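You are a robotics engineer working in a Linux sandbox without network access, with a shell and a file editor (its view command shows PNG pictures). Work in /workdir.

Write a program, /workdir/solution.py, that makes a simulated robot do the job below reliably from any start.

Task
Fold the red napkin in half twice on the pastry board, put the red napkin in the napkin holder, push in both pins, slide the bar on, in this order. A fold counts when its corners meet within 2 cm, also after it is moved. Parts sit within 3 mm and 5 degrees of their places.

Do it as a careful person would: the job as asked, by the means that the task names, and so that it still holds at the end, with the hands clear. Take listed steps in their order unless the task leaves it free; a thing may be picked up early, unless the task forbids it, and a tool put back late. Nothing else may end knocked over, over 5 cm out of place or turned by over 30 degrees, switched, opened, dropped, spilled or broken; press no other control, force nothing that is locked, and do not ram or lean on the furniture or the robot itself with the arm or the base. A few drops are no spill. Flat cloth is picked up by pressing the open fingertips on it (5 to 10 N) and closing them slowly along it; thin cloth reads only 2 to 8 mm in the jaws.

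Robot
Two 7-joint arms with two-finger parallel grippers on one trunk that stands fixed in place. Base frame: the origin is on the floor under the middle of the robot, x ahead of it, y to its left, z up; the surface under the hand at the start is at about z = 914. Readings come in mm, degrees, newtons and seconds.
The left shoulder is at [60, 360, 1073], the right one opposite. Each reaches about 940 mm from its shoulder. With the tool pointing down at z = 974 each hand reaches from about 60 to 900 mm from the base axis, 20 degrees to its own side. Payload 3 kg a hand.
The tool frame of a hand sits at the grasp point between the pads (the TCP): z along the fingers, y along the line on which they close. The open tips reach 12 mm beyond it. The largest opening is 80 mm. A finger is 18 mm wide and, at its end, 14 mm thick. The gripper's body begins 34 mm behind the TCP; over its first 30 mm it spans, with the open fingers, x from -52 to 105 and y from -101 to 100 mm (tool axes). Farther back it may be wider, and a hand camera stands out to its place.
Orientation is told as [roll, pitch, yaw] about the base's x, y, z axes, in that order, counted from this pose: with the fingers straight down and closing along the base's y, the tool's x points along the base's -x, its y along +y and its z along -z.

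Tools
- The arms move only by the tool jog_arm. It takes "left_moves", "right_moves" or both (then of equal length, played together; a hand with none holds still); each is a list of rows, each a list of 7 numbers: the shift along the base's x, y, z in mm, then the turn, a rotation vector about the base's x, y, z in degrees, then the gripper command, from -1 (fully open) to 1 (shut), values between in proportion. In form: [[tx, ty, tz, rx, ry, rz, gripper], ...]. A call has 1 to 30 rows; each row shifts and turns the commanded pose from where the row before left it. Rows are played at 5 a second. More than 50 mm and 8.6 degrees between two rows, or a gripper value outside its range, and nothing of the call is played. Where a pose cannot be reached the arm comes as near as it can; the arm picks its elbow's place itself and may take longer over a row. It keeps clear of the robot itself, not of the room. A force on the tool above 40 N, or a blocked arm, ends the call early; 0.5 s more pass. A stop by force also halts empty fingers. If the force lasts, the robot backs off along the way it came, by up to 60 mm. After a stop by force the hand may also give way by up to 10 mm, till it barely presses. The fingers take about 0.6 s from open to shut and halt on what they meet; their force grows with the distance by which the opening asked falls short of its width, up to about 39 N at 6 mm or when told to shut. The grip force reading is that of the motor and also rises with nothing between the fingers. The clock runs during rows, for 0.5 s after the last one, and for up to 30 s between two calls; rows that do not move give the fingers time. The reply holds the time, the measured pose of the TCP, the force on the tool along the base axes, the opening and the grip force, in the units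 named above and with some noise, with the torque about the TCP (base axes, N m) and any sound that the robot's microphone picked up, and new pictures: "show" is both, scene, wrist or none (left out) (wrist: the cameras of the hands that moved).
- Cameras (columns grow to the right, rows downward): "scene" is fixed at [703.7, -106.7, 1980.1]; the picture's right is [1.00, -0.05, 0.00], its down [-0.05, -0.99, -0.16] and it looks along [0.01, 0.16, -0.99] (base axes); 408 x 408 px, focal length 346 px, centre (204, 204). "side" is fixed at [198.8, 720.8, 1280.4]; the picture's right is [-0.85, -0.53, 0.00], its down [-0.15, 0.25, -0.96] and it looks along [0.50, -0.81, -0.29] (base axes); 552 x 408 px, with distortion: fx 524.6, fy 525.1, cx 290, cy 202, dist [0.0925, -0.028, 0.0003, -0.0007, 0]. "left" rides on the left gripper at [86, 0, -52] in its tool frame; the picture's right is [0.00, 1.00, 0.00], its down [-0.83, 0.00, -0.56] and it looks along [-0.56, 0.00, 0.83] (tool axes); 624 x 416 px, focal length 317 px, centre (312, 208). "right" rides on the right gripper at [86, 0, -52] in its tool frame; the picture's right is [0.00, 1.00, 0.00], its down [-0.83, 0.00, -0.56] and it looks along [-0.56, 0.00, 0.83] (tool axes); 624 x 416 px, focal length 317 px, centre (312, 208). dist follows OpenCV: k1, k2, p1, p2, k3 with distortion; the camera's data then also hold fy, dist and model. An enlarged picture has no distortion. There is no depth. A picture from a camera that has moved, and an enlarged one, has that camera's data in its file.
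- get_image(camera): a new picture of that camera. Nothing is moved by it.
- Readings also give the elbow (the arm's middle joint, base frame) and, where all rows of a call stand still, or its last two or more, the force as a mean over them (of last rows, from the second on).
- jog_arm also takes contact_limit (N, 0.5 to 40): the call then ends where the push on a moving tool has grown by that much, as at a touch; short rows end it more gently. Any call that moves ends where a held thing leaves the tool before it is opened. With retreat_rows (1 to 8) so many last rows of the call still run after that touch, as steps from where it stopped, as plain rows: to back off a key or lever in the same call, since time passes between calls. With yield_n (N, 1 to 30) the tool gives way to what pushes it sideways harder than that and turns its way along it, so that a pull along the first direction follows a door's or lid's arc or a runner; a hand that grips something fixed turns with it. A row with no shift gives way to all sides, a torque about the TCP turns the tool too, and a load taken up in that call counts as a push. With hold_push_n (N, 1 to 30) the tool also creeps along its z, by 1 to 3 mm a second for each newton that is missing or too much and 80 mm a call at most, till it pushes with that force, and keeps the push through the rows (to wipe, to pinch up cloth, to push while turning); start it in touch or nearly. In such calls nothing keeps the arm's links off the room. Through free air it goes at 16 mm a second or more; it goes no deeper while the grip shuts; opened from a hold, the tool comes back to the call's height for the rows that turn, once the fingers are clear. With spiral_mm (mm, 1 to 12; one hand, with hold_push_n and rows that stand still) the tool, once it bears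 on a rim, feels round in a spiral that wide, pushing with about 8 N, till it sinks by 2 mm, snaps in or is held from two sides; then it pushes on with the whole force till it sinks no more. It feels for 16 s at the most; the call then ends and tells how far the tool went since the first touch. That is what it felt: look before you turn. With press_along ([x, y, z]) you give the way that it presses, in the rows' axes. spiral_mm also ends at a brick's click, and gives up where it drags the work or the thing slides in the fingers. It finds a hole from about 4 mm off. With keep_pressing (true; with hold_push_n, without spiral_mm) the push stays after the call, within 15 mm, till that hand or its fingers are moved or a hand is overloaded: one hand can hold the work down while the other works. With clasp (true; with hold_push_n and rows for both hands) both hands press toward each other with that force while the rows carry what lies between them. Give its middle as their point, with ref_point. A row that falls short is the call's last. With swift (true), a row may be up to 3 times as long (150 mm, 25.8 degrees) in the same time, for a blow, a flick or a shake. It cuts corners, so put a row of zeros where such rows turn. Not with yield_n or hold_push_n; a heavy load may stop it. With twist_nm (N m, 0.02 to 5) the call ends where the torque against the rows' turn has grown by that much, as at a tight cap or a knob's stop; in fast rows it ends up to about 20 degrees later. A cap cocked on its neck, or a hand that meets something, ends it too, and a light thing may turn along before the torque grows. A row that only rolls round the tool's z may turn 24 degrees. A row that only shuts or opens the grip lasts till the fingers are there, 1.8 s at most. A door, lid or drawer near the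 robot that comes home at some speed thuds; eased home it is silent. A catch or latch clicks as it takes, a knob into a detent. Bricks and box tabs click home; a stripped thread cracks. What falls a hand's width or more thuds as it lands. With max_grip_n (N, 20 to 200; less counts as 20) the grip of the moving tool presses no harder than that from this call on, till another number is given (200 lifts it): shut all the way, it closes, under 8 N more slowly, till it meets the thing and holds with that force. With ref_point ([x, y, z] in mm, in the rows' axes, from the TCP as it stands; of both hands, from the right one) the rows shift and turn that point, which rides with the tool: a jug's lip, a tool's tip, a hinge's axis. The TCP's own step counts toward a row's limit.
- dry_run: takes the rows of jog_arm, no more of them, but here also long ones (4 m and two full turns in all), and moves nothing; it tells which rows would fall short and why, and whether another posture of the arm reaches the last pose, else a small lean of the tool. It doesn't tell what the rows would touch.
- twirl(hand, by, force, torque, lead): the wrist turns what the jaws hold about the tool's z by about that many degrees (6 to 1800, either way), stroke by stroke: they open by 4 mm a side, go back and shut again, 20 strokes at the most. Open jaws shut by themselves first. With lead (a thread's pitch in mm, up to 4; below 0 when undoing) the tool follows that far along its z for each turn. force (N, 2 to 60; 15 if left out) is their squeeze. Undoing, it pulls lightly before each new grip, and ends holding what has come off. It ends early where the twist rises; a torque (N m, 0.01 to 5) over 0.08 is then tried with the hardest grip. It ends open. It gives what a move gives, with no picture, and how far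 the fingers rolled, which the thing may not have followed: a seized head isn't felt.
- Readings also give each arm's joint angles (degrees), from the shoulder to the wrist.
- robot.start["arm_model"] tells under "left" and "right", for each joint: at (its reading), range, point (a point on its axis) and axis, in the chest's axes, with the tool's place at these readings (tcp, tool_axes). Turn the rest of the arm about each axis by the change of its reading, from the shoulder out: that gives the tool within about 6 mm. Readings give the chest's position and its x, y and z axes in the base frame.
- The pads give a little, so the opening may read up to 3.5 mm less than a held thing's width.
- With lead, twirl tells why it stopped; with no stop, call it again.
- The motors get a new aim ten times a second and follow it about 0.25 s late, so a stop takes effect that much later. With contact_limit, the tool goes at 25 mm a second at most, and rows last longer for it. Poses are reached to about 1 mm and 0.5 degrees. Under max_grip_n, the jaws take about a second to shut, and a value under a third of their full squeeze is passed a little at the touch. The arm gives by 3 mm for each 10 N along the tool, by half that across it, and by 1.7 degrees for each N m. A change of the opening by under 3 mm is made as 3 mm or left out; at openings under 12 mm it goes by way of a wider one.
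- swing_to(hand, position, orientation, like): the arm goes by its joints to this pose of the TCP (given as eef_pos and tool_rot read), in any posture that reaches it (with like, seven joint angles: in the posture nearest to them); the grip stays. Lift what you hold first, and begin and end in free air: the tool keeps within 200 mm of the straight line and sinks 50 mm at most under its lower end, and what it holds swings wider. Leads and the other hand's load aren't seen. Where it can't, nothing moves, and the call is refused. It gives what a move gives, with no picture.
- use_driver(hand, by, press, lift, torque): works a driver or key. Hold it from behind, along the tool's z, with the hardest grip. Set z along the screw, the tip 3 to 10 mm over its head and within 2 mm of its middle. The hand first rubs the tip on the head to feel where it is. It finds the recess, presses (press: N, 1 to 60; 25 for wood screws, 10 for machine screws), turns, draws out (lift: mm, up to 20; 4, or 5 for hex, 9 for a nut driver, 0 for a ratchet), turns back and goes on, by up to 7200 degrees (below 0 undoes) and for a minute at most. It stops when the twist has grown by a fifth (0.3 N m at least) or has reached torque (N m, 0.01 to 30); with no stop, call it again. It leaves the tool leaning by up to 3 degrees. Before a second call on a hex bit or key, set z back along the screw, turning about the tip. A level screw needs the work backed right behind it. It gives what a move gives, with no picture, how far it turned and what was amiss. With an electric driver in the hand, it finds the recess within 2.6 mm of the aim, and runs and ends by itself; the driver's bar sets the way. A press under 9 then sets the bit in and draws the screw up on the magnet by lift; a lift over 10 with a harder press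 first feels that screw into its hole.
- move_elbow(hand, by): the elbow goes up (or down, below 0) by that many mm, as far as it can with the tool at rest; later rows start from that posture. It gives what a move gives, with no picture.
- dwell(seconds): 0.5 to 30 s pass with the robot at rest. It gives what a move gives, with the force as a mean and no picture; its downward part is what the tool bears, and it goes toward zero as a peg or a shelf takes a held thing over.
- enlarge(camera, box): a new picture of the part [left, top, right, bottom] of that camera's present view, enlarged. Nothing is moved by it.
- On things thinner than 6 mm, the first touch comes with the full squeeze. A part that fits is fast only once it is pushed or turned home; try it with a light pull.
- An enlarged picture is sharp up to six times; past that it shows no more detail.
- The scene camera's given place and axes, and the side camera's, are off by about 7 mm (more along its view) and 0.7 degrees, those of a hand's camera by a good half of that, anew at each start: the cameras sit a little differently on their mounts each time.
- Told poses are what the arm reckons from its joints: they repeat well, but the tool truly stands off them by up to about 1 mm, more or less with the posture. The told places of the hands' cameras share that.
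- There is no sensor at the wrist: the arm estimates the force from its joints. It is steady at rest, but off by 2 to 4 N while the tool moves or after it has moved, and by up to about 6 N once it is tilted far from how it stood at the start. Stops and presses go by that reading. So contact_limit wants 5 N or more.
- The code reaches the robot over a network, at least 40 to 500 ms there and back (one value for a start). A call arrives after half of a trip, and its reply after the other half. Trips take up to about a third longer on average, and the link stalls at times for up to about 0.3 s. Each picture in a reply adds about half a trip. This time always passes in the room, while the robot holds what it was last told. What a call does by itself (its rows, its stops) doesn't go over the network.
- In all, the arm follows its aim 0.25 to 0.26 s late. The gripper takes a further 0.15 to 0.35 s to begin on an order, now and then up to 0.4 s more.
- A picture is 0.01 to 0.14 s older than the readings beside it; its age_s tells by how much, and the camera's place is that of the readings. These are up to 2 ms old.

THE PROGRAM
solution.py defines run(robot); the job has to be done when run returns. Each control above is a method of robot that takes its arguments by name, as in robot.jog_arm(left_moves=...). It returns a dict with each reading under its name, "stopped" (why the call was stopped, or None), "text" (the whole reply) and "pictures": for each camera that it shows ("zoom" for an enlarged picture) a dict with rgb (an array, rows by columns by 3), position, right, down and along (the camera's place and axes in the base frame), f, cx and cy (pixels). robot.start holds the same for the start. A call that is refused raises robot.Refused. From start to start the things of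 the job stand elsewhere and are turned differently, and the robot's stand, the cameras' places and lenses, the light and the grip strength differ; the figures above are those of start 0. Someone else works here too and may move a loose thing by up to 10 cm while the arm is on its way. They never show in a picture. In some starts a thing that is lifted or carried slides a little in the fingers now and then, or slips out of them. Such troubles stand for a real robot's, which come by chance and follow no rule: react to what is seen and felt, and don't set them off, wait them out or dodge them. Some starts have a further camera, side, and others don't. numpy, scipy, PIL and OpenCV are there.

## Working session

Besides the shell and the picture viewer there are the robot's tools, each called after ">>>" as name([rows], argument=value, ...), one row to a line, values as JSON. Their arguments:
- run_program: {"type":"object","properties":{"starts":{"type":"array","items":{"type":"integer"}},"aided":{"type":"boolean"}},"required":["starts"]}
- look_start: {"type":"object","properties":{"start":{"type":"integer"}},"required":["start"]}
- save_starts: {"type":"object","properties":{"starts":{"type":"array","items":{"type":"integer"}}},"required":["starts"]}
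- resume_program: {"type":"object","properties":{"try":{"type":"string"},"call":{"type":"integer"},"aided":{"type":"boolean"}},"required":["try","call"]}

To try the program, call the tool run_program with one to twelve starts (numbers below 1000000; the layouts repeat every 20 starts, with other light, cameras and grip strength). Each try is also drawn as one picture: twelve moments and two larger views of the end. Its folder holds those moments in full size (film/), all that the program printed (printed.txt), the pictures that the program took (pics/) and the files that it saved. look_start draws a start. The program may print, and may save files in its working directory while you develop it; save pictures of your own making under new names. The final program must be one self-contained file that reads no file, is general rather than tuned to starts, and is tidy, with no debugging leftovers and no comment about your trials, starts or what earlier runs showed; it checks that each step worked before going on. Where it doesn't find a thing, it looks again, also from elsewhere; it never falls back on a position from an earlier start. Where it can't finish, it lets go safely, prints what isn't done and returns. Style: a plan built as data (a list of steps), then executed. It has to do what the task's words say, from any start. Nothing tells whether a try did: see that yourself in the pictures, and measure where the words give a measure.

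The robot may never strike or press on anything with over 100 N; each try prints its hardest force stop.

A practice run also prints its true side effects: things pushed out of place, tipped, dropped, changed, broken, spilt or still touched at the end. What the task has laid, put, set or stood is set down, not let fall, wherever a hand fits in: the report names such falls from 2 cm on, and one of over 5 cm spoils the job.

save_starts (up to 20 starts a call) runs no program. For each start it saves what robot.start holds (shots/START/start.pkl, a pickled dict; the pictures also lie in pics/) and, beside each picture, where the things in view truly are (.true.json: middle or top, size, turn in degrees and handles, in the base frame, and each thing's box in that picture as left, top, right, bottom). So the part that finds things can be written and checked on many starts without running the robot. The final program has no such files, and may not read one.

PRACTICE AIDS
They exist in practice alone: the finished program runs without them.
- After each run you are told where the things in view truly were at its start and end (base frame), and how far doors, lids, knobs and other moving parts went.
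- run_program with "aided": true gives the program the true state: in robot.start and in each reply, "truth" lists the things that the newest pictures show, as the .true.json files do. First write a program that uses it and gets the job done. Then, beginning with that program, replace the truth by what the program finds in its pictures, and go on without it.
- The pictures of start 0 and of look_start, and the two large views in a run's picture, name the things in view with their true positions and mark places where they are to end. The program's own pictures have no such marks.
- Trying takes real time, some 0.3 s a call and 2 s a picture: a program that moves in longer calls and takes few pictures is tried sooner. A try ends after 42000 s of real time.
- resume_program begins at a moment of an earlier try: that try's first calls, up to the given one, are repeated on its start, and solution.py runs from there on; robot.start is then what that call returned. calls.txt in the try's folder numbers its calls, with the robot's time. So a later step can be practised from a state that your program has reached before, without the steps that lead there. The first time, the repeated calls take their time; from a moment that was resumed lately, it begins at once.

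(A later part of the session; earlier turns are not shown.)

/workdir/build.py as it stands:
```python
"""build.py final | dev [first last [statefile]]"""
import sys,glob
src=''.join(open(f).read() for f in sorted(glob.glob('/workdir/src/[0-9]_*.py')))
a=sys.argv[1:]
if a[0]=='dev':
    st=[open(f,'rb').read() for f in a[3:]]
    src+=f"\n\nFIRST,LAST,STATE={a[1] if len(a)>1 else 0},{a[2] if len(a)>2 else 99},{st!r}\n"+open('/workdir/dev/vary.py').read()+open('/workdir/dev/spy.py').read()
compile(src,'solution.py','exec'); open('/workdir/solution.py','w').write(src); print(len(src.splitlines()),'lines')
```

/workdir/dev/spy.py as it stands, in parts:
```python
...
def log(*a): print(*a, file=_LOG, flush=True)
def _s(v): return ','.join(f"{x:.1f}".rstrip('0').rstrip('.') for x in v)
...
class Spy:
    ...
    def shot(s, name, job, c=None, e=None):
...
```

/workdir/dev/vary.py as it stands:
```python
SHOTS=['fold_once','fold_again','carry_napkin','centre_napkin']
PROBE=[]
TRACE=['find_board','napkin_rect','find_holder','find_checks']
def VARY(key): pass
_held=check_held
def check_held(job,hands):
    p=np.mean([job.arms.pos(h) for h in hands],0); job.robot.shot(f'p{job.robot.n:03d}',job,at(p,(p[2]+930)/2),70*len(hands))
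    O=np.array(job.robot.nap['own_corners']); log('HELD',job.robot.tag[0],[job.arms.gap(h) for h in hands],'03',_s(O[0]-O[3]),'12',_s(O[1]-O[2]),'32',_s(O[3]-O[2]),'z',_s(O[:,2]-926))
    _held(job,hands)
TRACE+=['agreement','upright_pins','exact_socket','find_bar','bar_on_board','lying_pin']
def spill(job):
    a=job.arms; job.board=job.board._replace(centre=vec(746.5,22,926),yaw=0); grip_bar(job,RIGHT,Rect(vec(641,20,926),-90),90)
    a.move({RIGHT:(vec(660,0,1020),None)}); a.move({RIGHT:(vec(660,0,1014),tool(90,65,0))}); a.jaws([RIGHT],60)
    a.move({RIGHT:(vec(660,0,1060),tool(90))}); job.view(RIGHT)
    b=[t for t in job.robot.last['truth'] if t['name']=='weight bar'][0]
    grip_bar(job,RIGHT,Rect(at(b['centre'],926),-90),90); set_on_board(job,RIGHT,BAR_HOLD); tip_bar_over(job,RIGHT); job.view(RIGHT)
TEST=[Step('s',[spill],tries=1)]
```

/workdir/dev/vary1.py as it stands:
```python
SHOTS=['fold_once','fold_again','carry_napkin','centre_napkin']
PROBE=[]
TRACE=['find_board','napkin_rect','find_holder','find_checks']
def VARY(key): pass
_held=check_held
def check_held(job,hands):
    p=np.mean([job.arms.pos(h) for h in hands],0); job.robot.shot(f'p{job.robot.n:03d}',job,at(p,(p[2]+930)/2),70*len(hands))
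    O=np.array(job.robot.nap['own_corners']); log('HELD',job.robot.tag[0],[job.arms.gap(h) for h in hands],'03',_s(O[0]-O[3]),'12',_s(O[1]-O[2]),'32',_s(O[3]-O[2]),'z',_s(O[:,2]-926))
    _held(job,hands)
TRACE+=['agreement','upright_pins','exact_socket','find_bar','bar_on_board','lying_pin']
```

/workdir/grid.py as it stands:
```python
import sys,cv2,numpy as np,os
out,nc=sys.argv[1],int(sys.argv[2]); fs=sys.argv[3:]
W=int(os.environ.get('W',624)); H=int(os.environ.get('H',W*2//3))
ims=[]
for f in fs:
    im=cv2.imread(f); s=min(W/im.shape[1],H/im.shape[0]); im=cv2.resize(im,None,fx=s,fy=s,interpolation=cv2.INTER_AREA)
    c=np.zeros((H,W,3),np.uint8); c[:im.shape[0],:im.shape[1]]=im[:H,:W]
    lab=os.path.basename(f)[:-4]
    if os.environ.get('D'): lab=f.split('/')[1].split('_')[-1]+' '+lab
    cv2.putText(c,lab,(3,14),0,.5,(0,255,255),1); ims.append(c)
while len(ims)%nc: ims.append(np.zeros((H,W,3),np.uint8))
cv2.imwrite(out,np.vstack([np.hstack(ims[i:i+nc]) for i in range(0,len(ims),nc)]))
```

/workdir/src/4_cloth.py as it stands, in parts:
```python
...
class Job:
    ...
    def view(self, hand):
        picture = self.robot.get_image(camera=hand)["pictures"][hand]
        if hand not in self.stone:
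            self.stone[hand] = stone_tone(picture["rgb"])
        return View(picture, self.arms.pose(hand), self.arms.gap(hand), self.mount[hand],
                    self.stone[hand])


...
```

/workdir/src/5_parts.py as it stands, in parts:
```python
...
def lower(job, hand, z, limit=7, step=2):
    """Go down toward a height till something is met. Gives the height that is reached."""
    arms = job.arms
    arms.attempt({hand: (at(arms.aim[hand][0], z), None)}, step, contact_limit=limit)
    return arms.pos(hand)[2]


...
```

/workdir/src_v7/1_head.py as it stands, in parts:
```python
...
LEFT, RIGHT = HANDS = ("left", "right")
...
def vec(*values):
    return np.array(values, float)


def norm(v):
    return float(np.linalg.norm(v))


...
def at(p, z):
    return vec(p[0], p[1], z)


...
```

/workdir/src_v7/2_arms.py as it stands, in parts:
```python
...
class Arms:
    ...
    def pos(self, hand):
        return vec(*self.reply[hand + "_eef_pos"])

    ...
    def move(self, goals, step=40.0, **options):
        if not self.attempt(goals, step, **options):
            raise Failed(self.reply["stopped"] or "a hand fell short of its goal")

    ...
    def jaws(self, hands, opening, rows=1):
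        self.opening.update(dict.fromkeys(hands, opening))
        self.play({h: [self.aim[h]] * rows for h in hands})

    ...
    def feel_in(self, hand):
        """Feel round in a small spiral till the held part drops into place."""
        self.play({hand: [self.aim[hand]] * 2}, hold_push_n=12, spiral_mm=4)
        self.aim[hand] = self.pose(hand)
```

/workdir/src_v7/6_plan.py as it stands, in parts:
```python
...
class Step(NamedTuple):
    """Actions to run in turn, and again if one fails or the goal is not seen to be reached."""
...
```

View /workdir/v/g.png

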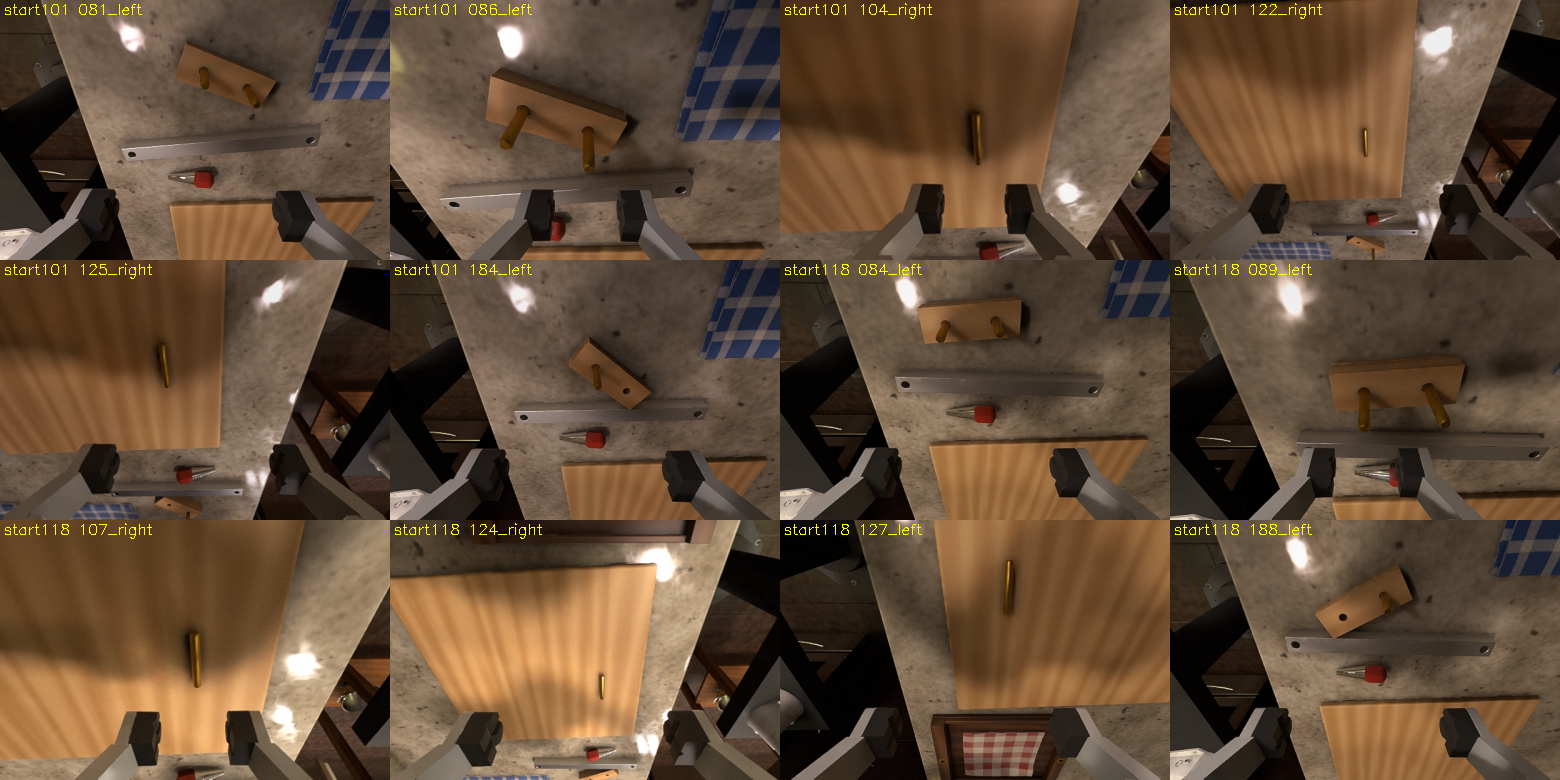

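```bash
cd /workdir && (cat dev/vary1.py; cat <<'EOF'
TRACE=[]
def pull(job):
    a=job.arms; a.opening[LEFT]=32; p0=a.pos(LEFT)
    def pin():
        job.view(LEFT); return min([vec(*t['centre']) for t in job.robot.last['truth'] if t['name']=='brass pin'],key=lambda c:norm((c-a.pos(LEFT))[:2]))
    for k,off in enumerate([None,(2,0),(-2,0),(0,0),(1,2),(-1,2),(3,0),(-3,0)]):
        c=pin()
        if off: a.move({LEFT:(at(c[:2]+off,963),None)})
        log('TRY',off,_s(a.pos(LEFT)-c))
        a.jaws([LEFT],0); pin(); a.move({LEFT:(at(a.aim[LEFT][0],993),None)},step=12); pin()
        if k<3: job.robot.shot(f'p{k}',job,at(a.pos(LEFT),950),70)
        lower(job,LEFT,963,step=4)
        if a.pos(LEFT)[2]>970: a.feel_in(LEFT)
        a.jaws([LEFT],32)
TEST=[Step('s',[pull],tries=1)]
EOF
) > dev/vary.py; python3 build.py dev 0 9
```

```text
1431 lines
```

>>> resume_program(try="050_start101", call=75, aided=true)

```text
start 101: the program ran to its end; ended at 185 s after 69 calls; force stops 0; side effects: none; picture: runs/051_start101/film.png
truly, at the start (base frame, mm): red napkin middle [717.0, -50.0, 925.0], its own corners [[574.0, 98.0, 915.0], [568.0, -184.0, 915.0], [860.0, -201.0, 927.0], [869.0, 93.0, 927.0]], 97% lying open; pastry board top [807.0, -32.0, 926.0], turned -87.0 degrees; napkin holder top [690.0, -350.0, 922.0], turned 0.0 degrees; weight bar middle [697.0, 270.0, 923.0], turned 7.0 degrees; brass pin middle [674.0, 371.0, 946.0], turned -110.0 degrees; brass pin middle [721.0, 354.0, 946.0], turned -110.0 degrees; bottle stopper middle [661.0, 203.0, 924.0], turned -174.0 degrees; pin block middle [697.0, 363.0, 924.0], turned -20.0 degrees; napkin holder middle [690.0, -350.0, 927.0], turned 0.0 degrees; pastry board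 middle [807.0, -32.0, 920.0], turned -87.0 degrees
truly, at the end (base frame, mm): red napkin middle [693.0, -353.0, 924.0], its own corners [[764.0, -281.0, 925.0], [761.0, -284.0, 924.0], [766.0, -286.0, 923.0], [764.0, -280.0, 926.0]], 26% lying open; pastry board top [807.0, -32.0, 926.0], turned -87.0 degrees; napkin holder top [690.0, -350.0, 922.0], turned 0.0 degrees; weight bar middle [697.0, 270.0, 923.0], turned 7.0 degrees; brass pin middle [664.0, 373.0, 946.0], turned -129.0 degrees; brass pin middle [710.0, 352.0, 946.0], turned -103.0 degrees; pin block middle [687.0, 362.0, 924.0], turned -24.0 degrees; bottle stopper middle [661.0, 203.0, 924.0], turned -174.0 degrees; napkin holder middle [690.0, -350.0, 927.0], turned 0.0 degrees; wrap drawer middle [740.0, 477.0, 789.0], slid to 0.0 (shut 0.0, open 380.0); tea towel middle [960.0, 451.0, 917.0], its own corners [[793.0, 565.0, 915.0], [795.0, 561.0, 917.0], [802.0, 562.0, 918.0], [807.0, 562.0, 920.0]], 27% lying open; cutlery drawer middle [736.0, -305.0, 786.0], slid to 0.0 (shut 0.0, open 380.0); towel drawer middle [737.0, 122.0, 787.0], slid to 0.0 (shut 0.0, open 380.0); pastry board middle [807.0, -32.0, 920.0], turned -87.0 degrees
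truly, parts that move: cutlery drawer slides from 0 (shut) to 380 (open) mm: 0 at the start, 0 to 0 on the way, 0 at the end; towel drawer slides from 0 (shut) to 380 (open) mm: 0 at the start, 0 to 0 on the way, 0 at the end; wrap drawer slides from 0 (shut) to 380 (open) mm: 0 at the start, 0 to 0 on the way, 0 at the end
s: stopped in row 3 (left hand): the held thing left the tool; the commanded pose is now the measured one
Not done: s
```

```bash
cd /workdir; cut -c1-110 runs/051_start101/log.txt | grep -v '>>\|view' | tail -n +7 | sed 's/t=[0-9.\/]* //; s/ r-\?0,-\?0,-90//'
```

```text
      T bottle stopper 661,203,924 y-174.0 t81; 
STEP s call 0
ACT pull
TRY None -3.1,1,16.5
  #2 | l 718.1,354.9,963 F-0.9,0.2,-0.5 g7.8  
      T brass pin 671,372,946 y-114.0 t0; 718,354,946 y-104.0 t1; 
      T pin block 695,362,924 y-21.0 t0; 
  #4 | l 718.1,355.1,993 F-0.9,1.1,-3.2 g6.6  
      T brass pin 671,372,946 y-114.0 t0; 718,353,958 y-106.0 t0; 
  #7 | l 718.5,354.7,980.8 F-1.5,2,-0.1 g6.6 {'contact_limit': 7} stopped in row 5 (left ha
  #8 | l 718.4,354.1,979.4 r1,0,-90 F0.9,1.8,8.3 g6.6 {'hold_push_n': 12, 'spiral_mm': 4} 
  #9 | l 718.3,354.1,979.4 r1,0,-90 F-1.1,3.1,0.2 g31.5  
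      T brass pin 673,371,946 y-113.0 t0; 720,352,946 y-103.0 t0; 
      T pin block 697,362,924 y-21.0 t0; 
  #11 | l 719.9,353.4,957.5 F-0.7,1.5,-0.8 g31.5  
TRY (2, 0) -0.1,1.4,11.5
  #12 | l 719.7,353.3,957.6 F-0.8,1.3,-0.5 g7.8  
      T brass pin 673,371,946 y-113.0 t0; 720,352,946 y-105.0 t0; 
  #14 | l 719.4,353.2,987.4 F-1.6,0.1,-0.8 g7.8  
      T brass pin 673,371,946 y-113.0 t0; 719,352,976 y-105.0 t0; 
  #17 | l 719.8,353.3,957.4 F-2,1.4,1 g7.8 {'contact_limit': 7} 
  #18 | l 719.8,353.3,957.4 F-1.8,1.5,0.4 g31.8  
      T brass pin 673,371,946 y-113.0 t0; 720,352,946 y-105.0 t0; 
  #20 | l 716.3,353.9,957.5 F-0.5,1.2,-0.2 g31.8  
TRY (-2, 0) -3.7,1.9,11.5
  #21 | l 716.3,353.6,957.4 F-0.8,1.4,-0.2 g7.8  
      T brass pin 669,371,946 y-116.0 t0; 716,352,946 y-105.0 t1; 
      T pin block 693,362,924 y-22.0 t0; 
  #23 | l 716.1,353.5,986.9 F-1,1.3,-1.7 g7.8  
      T brass pin 669,371,946 y-116.0 t0; 716,352,976 y-105.0 t1; 
  #26 | l 716.1,353.3,957.4 F-2.2,1.1,1.3 g7.8 {'contact_limit': 7} 
  #27 | l 716.1,353.3,957.3 F-1.9,1.2,0.7 g31.8  
      T brass pin 669,371,946 y-116.0 t0; 716,352,946 y-105.0 t1; 
  #29 | l 713.6,353.3,957.3 F-1.3,1,0.2 g31.8  
TRY (0, 0) -2.4,1.3,11.3
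  #30 | l 713.6,353.3,956.8 F-1.6,1.1,-0.3 g7.8  
      T brass pin 667,372,946 y-121.0 t0; 714,352,947 y-105.0 t0; 
      T pin block 690,362,924 y-23.0 t0; 
  #32 | l 713.9,353.2,986.7 F-1.1,1.2,-2.1 g7.8  
      T brass pin 667,372,946 y-121.0 t0; 714,352,976 y-105.0 t0; 
  #34 | l 713.8,353.3,956.3 F-0.5,1.7,1.1 g7.8 {'contact_limit': 7} 
  #35 | l 713.4,353.3,956.2 F0,1.9,0.8 g31.8  
      T brass pin 668,371,946 y-121.0 t0; 714,352,946 y-105.0 t1; 
      T pin block 691,361,924 y-23.0 t0; 
  #37 | l 712.6,355.5,956.5 F-0.5,1.1,0.6 g31.8  
TRY (1, 2) -1.4,3.5,10.5
  #38 | l 712.6,355.5,956.6 F-0.6,1.2,0.4 g7.8  
      T brass pin 666,372,946 y-135.0 t0; 713,352,946 y-105.0 t0; 
      T pin block 689,362,924 y-24.0 t0; 
  #40 | l 712.6,355.4,985.9 F-1.3,1.6,-1.6 g7.8  
      T brass pin 666,372,946 y-135.0 t0; 713,352,976 y-105.0 t0; 
      T pin block 689,362,924 y-23.0 t0; 
  #42 | l 713,355.4,956.6 F-1.5,1.7,1.7 g7.8 {'contact_limit': 7} 
  #43 | l 713.2,355.4,955.5 F-1.3,1.9,-0.9 g31.8  
      T brass pin 667,372,946 y-135.0 t0; 713,352,946 y-105.0 t0; 
      T pin block 690,361,924 y-23.0 t0; 
  #45 | l 710,355.4,955.4 F-0.3,2,-0.6 g31.8  
TRY (-1, 2) -3,3.4,9.4
  #46 | l 710,355.6,955.3 F-0.5,2.2,-0.3 g7.8  
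      T brass pin 662,373,946 y-131.0 t6; 710,351,946 y-103.0 t1; 
      T pin block 686,362,924 y-25.0 t0; 
  #48 | l 710.1,355.5,985.6 F-1.3,2.7,-2 g7.8  
      T brass pin 662,373,946 y-131.0 t5; 710,351,976 y-103.0 t0; 
  #50 | l 710.3,355.3,955.2 F-0.7,1.6,0.4 g7.8 {'contact_limit': 7} stopped in row 8 (lef
  #51 | l 710.3,355.2,955.2 F-0.6,1.5,0.1 g31.8  
      T brass pin 662,373,946 y-131.0 t6; 710,351,946 y-104.0 t0; 
      T pin block 687,362,924 y-25.0 t0; 
  #53 | l 712.4,351.2,963.4 F0,1.9,-0.1 g31.8  
TRY (3, 0) 2.4,0.2,17.4
  #54 | l 712.4,351.2,963.3 F0,1.9,0 g7.8  
      T brass pin 667,372,946 y-128.0 t0; 713,351,946 y-105.0 t1; 
      T pin block 690,361,924 y-23.0 t0; 
  #56 | l 712.8,351.1,993.1 F-0.7,2,-0.6 g7.8  
      T brass pin 667,372,946 y-128.0 t0; 713,351,976 y-105.0 t0; 
  #58 | l 713.2,350.8,963.5 F-1,1.5,1.9 g7.8 {'contact_limit': 7} 
  #59 | l 713.2,350.7,962.3 F-0.9,1.6,0.8 g31.8  
      T brass pin 667,372,946 y-128.0 t0; 713,351,946 y-105.0 t0; 
  #61 | l 710.5,351,962.3 F-0.1,1.1,-0.1 g31.8  
TRY (-3, 0) -2.5,0,16.3
  #62 | l 710.4,351,962.3 F-0.4,1.3,-0.3 g7.8  
      T brass pin 664,373,946 y-129.0 t0; 710,351,946 y-105.0 t1; 
      T pin block 686,362,924 y-24.0 t0; 
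  #64 | l 710.1,351.1,992.7 F-0.4,1,-1.4 g0.0  stopped in row 3 (left hand): the held thin
FAIL pull Failed('stopped in row 3 (left hand): the held thing left the tool; the commanded pose is now the me
  #65 | l 710.1,351,992.6 F-0.3,0.9,-1.4 g30.0  
  #66 | l 709.6,351.4,1040.3 F0.5,2,-1.4 g30.0  
  #67 | r 599.8,-331.5,1089.8 r-0,-0,90 F-0.1,-1.7,0.5 g80.1  
  #68 | r 599.8,-331.5,1089.8 r-0,-0,90 F-0.2,-1.7,0.5 g80.1  
END real 292
```

```bash
cd /workdir && sed -n '52,112p' runs/050_start105/calls.txt | sed 's/ s jog_arm//; s/ s get_image/I/' | tr '\n' ';'; echo; ls runs/050_start114/pics | grep png | sed -n '27,90p' | sed 's/.png//; s/_left/l/; s/_right/r/' | tr '\n' ' '; D=1 W=390 python3 grid.py v/g.png 4 runs/050_start105/pics/{058_right,063_right,080_right,085_right,099_right,104_right,120_right,131_right}.png && echo ok
```

```text
52 93.5;53 94.6;54 95.6;55 97.5;56 98.5;57 100.2;58 101.3;59 102.3;60 104.2;61 105.6;62 108.8;63 109.2I;64 109.7I;65 112.3;66 112.7I;67 116.4;68 116.8I;69 118.4;70 119.6;71 120.7;72 122.7;73 124.4;74 125.4;75 126.6;76 128.1;77 129.5;78 132.8;79 133.1I;80 133.6I;81 136.3;82 136.6I;83 140.3;84 140.6I;85 142.2;86 143.5;87 144.5;88 145.6;89 147.9;90 149.0;91 154.9;92 156.6;93 161.0;94 162.5;95 164.0;96 167.0;97 167.4I;98 169.5;99 170.9;100 172.4;101 173.4;102 174.4;103 175.9;104 177.2;105 178.4;106 180.1;107 180.4I;108 181.8;109 182.2I;110 184.7;111 186.6;112 186.9I;
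088l 104r 120r 122l 123r 126r 129r 143r 145l 146r 149r 151r 167l 168r 172r 174r 186r 189l 190r 193r 195r 217l 218r 221r 223r 226r 239r 241l 242r 246r 248r 262r 264l 265r 268r 270r 287l 288r 291r 293r 307r 309l 310r 313r 315r 334l 335r 338r 340r 343r 351r 358r 360r 365r 369l 371l 373l 387r 395r 404r 406r 412r 414l 416l ok
```

View /workdir/v/g.png

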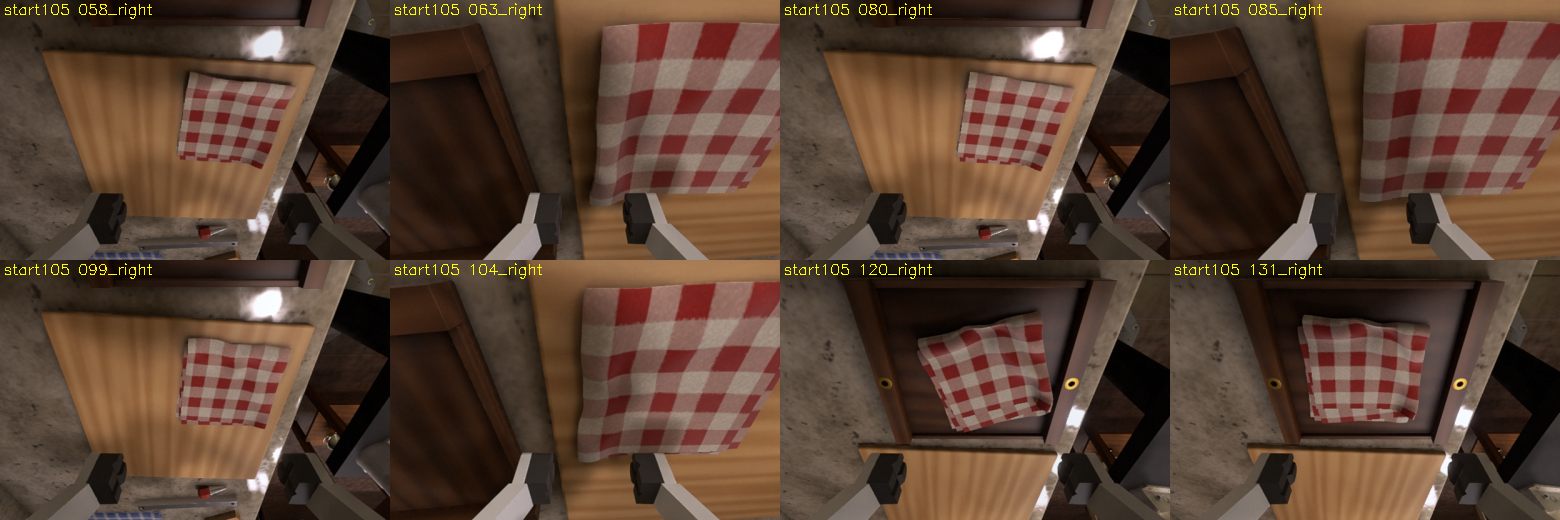

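```bash
cd /workdir && ls && wc -l src/*.py && cat src/1_head.py src/2_arms.py
```

```text
build.py
dev
f2.sh
grid.py
pics
runs
shots
solution.py
src
src_v2
src_v3
src_v3b
src_v4
src_v5
src_v6
src_v7
st
start0
t.sh
t2.sh
truth.py
v
  154 src/1_head.py
  116 src/2_arms.py
  417 src/3_vision.py
  224 src/4_cloth.py
  316 src/5_parts.py
   73 src/6_plan.py
 1300 total
"""Fold the napkin twice, lay it in its holder, push in the pins, slide the bar on.

Everything is found with the two hand cameras, which are first calibrated on the counter.
Neither arm reaches both the parts and the holder, so the left hand sets each part down on
the cleared board and the right hand takes it from there.
Units are mm, degrees and newtons, in the base frame.
"""
import itertools
import math
from contextlib import suppress
from functools import partial
from typing import Callable, NamedTuple, Optional

import cv2
import numpy as np
from numpy.lib.stride_tricks import sliding_window_view
from scipy.optimize import least_squares, minimize
from scipy.spatial.transform import Rotation

LEFT, RIGHT = HANDS = ("left", "right")
SIDE = {LEFT: 1, RIGHT: -1}
OTHER = {LEFT: RIGHT, RIGHT: LEFT}
X, Y, Z = np.eye(3)

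# The robot.
DOWN = np.diag([-1.0, 1.0, -1.0])
SHOULDER = {h: np.array([60.0, 360.0 * SIDE[h], 1073.0]) for h in HANDS}
FLANGE, WRIST_OFFSET, WRIST_REACH = 207, 88, 703
TIP = 12                # from the TCP to the fingertips
FINGER = (18, 14)       # width and thickness of a fingertip
STIFFNESS = 2.3         # N for each mm that a hand is told to go into a surface
EMPTY_GAP = 0.9         # shut jaws that read less hold nothing

# The things.
COUNTER = 914
NAPKIN = 298
BOARD_SIZE, BOARD_TOP = 350, COUNTER + 12
HOLDER_FLOOR, HOLDER_TOP, HOLDER_INSIDE = COUNTER + 8, COUNTER + 26, 210
BLOCK_TOP, BLOCK_DEPTH = COUNTER + 20, 16
PIN_LENGTH, PIN_RADIUS, PIN_SPACING, SOCKET_DEPTH = 56, 4, 232, 18
BAR_LENGTH, BAR_WIDTH, BAR_HEIGHT = 254, 22, 18
PIN_SHOWING = {BOARD_TOP: PIN_LENGTH, BLOCK_TOP: PIN_LENGTH - BLOCK_DEPTH,
               HOLDER_TOP: PIN_LENGTH - SOCKET_DEPTH}


class Failed(Exception):
    """A step did not work."""


class Lost(Failed):
    """A thing is nowhere to be seen, so that there is no use in trying again."""


# ---------------------------------------------------------------- geometry

def vec(*values):
    return np.array(values, float)


def norm(v):
    return float(np.linalg.norm(v))


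def unit(v):
    return v / norm(v)


def at(p, z):
    return vec(p[0], p[1], z)


def heading(v):
    return math.degrees(math.atan2(v[1], v[0]))


def toward(angle):
    return vec(math.cos(math.radians(angle)), math.sin(math.radians(angle)), 0)


def wrap(angle, period):
    return (angle + period / 2) % period - period / 2


def turn(rotvec):
    return Rotation.from_rotvec(rotvec, degrees=True).as_matrix()


def turn_between(a, b):
    return Rotation.from_matrix(b @ a.T).as_rotvec(degrees=True)


def tool(yaw, lean=0.0, azimuth=None):
    """Axes of a hand that points down, yawed, with its fingers then leant toward an azimuth."""
    azimuth = yaw if azimuth is None else azimuth
    return turn(lean * toward(azimuth - 90)) @ turn(yaw * Z) @ DOWN


def in_reach(hand, p, axes):
    z = axes[:, 2]
    d = p - FLANGE * z - SHOULDER[hand]
    return math.hypot(d @ z, norm(d - (d @ z) * z) - WRIST_OFFSET) < WRIST_REACH


def least_lean(hand, *stops):
    """The smallest lean with which a hand reaches every (point, yaw, azimuth)."""
    for lean in range(41):
        if all(in_reach(hand, p, tool(yaw, lean, azimuth)) for p, yaw, azimuth in stops):
            return lean
    raise Failed(f"the {hand} hand does not reach that far")


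def tip_drop(axes, gap):
    """How far the lowest corner of the fingertips lies below the TCP."""
    return float(np.abs(axes[2]) @ [FINGER[0] / 2, gap / 2 + FINGER[1], TIP])


class Rect(NamedTuple):
    """A level rectangle: u runs along its length and w across it, to the left of u."""
    centre: np.ndarray
    yaw: float
    length: float = 0.0
    width: float = 0.0

    @property
    def u(self):
        return toward(self.yaw)

    @property
    def w(self):
        return toward(self.yaw + 90)

    def point(self, along, across=0.0, up=0.0):
        return self.centre + self.u * along + self.w * across + Z * up

    def corner(self, end, side):
        return self.point(end * self.length / 2, side * self.width / 2)

    def corners(self):
        return np.array([self.corner(end, side) for end in (-1, 1) for side in (-1, 1)])

    def margin(self, p):
        """How far points lie inside the nearest edge."""
        d = p - self.centre
        return np.minimum(self.length / 2 - np.abs(d @ self.u), self.width / 2 - np.abs(d @ self.w))


def bounding_rect(points, yaw=0.0):
    """The smallest rectangle round the points, with u within 45 degrees of yaw."""
    yaw += wrap(cv2.minAreaRect(points[:, :2].astype(np.float32))[2] - yaw, 90)
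    axes = turn(yaw * Z)
    low, high = (points @ axes).min(0), (points @ axes).max(0)
    return Rect(axes @ (low + high) / 2, yaw, *(high - low)[:2])


# ---------------------------------------------------------------- motion

class Arms:
    """Moves the hands to absolute poses, keeping track of what they were last told."""

    def __init__(self, robot):
        self.robot = robot
        self.reply = robot.start
        self.aim = {h: self.pose(h) for h in HANDS}
        self.opening = dict.fromkeys(HANDS, 80)

    def pos(self, hand):
        return vec(*self.reply[hand + "_eef_pos"])

    def pose(self, hand):
        angles = self.reply[hand + "_tool_rot"]
        return self.pos(hand), Rotation.from_euler("xyz", angles, degrees=True).as_matrix() @ DOWN

    def gap(self, hand):
        return self.reply[hand + "_finger_gap"]

    def load(self, hand):
        return self.reply[hand + "_contact_force"][2]

    def holds(self, hand):
        return self.opening[hand] == 0 and self.gap(hand) > EMPTY_GAP

    def play(self, paths, open_to=None, **options):
        """Play equally long lists of poses. Tells whether the hands got to their end.

        With open_to, the jaws open evenly on the way.
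        """
        count = len(next(iter(paths.values())))
        grips = {h: 1 - np.linspace(self.opening[h], open_to or self.opening[h], count + 1)[1:] / 40
                 for h in paths}
        self.opening.update({h: open_to or self.opening[h] for h in paths})
        for first in range(0, count, 30):
            moves = {}
            for hand, path in paths.items():
                poses = [self.aim[hand]] + path[first:first + 30]
                moves[hand + "_moves"] = [
                    np.r_[q - p, turn_between(a, b), grip].tolist()
                    for (p, a), (q, b), grip in zip(poses, poses[1:], grips[hand][first:])]
                self.aim[hand] = poses[-1]
            self.reply = self.robot.jog_arm(**moves, **options)
            astray = any(norm(self.aim[h][0] - self.pos(h)) > 22 for h in paths)
            if self.reply["stopped"] or "out of reach" in self.reply["text"] or astray:
                self.aim.update({h: self.pose(h) for h in paths})
                return False
        return True

    def attempt(self, goals, step=40.0, turn_step=8.2, **options):
        """Take each hand through (waypoints..., end axes or None) in straight lines."""
        routes = {h: [self.aim[h][0], *goal[:-1]] for h, goal in goals.items()}
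        turns = {h: np.zeros(3) if goal[-1] is None else turn_between(self.aim[h][1], goal[-1])
                 for h, goal in goals.items()}
        legs = np.max([np.linalg.norm(np.diff(r, axis=0), axis=1) for r in routes.values()], 0)
        legs += 1e-3
        rows = max(legs.sum() / step, max(norm(t) for t in turns.values()) / turn_step)
        counts = np.ceil(rows * legs / legs.sum()).astype(int)
        paths = {}
        for hand, route in routes.items():
            points = [a + (b - a) * k / n for a, b, n in zip(route, route[1:], counts)
                      for k in range(1, n + 1)]
            paths[hand] = [(p, turn(turns[hand] * k / len(points)) @ self.aim[hand][1])
                           for k, p in enumerate(points, 1)]
        return self.play(paths, **options)

    def move(self, goals, step=40.0, **options):
        if not self.attempt(goals, step, **options):
            raise Failed(self.reply["stopped"] or "a hand fell short of its goal")

    def settle(self, hands):
        """In free air, take out what is left between the aim and the measured pose."""
        for _ in range(3):
            paths = {h: [self.aim[h]] for h in hands
                     if norm((self.aim[h][0] - self.pos(h)) * vec(1, 1, 0.5)) > 0.7
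                     or norm(turn_between(self.aim[h][1], self.pose(h)[1])) > 0.35}
            if not paths:
                return
            self.aim.update({h: self.pose(h) for h in paths})
            self.play(paths)

    def shift(self, offsets, step=40.0):
        self.move({h: (self.aim[h][0] + d, None) for h, d in offsets.items()}, step)

    def jaws(self, hands, opening, rows=1):
        self.opening.update(dict.fromkeys(hands, opening))
        self.play({h: [self.aim[h]] * rows for h in hands})

    def press(self, forces, surface, spots=None):
        """Lower the fingertips on a surface till each hand pushes with its force.

        Gives for each hand the commanded height at which it would just touch.
        """
        spots = spots or {h: self.aim[h][0] for h in forces}
        level = {h: surface + tip_drop(self.aim[h][1], self.opening[h]) for h in forces}
        self.move({h: (at(spots[h], level[h] + 22), at(spots[h], level[h] + 5), None)
                   for h in forces}, step=25)
        free = {h: self.load(h) for h in forces}
        down = {h: 5 + forces[h] / STIFFNESS for h in forces}
        for _ in range(6):
            self.shift({h: -Z * d for h, d in down.items()}, step=4)
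            push = {h: self.load(h) - free[h] for h in forces}
            down = {h: float(np.clip((forces[h] - push[h]) / STIFFNESS, -2.5, 2.5))
                    for h in forces if not -1.5 < push[h] - forces[h] < 2}
            if not down:
                return {h: self.aim[h][0][2] + push[h] / STIFFNESS for h in forces}
        raise Failed("the fingertips do not settle on the surface")

    def feel_in(self, hand):
        """Feel round in a small spiral till the held part drops into place."""
        self.play({hand: [self.aim[hand]] * 2}, hold_push_n=12, spiral_mm=4)
        self.aim[hand] = self.pose(hand)
```

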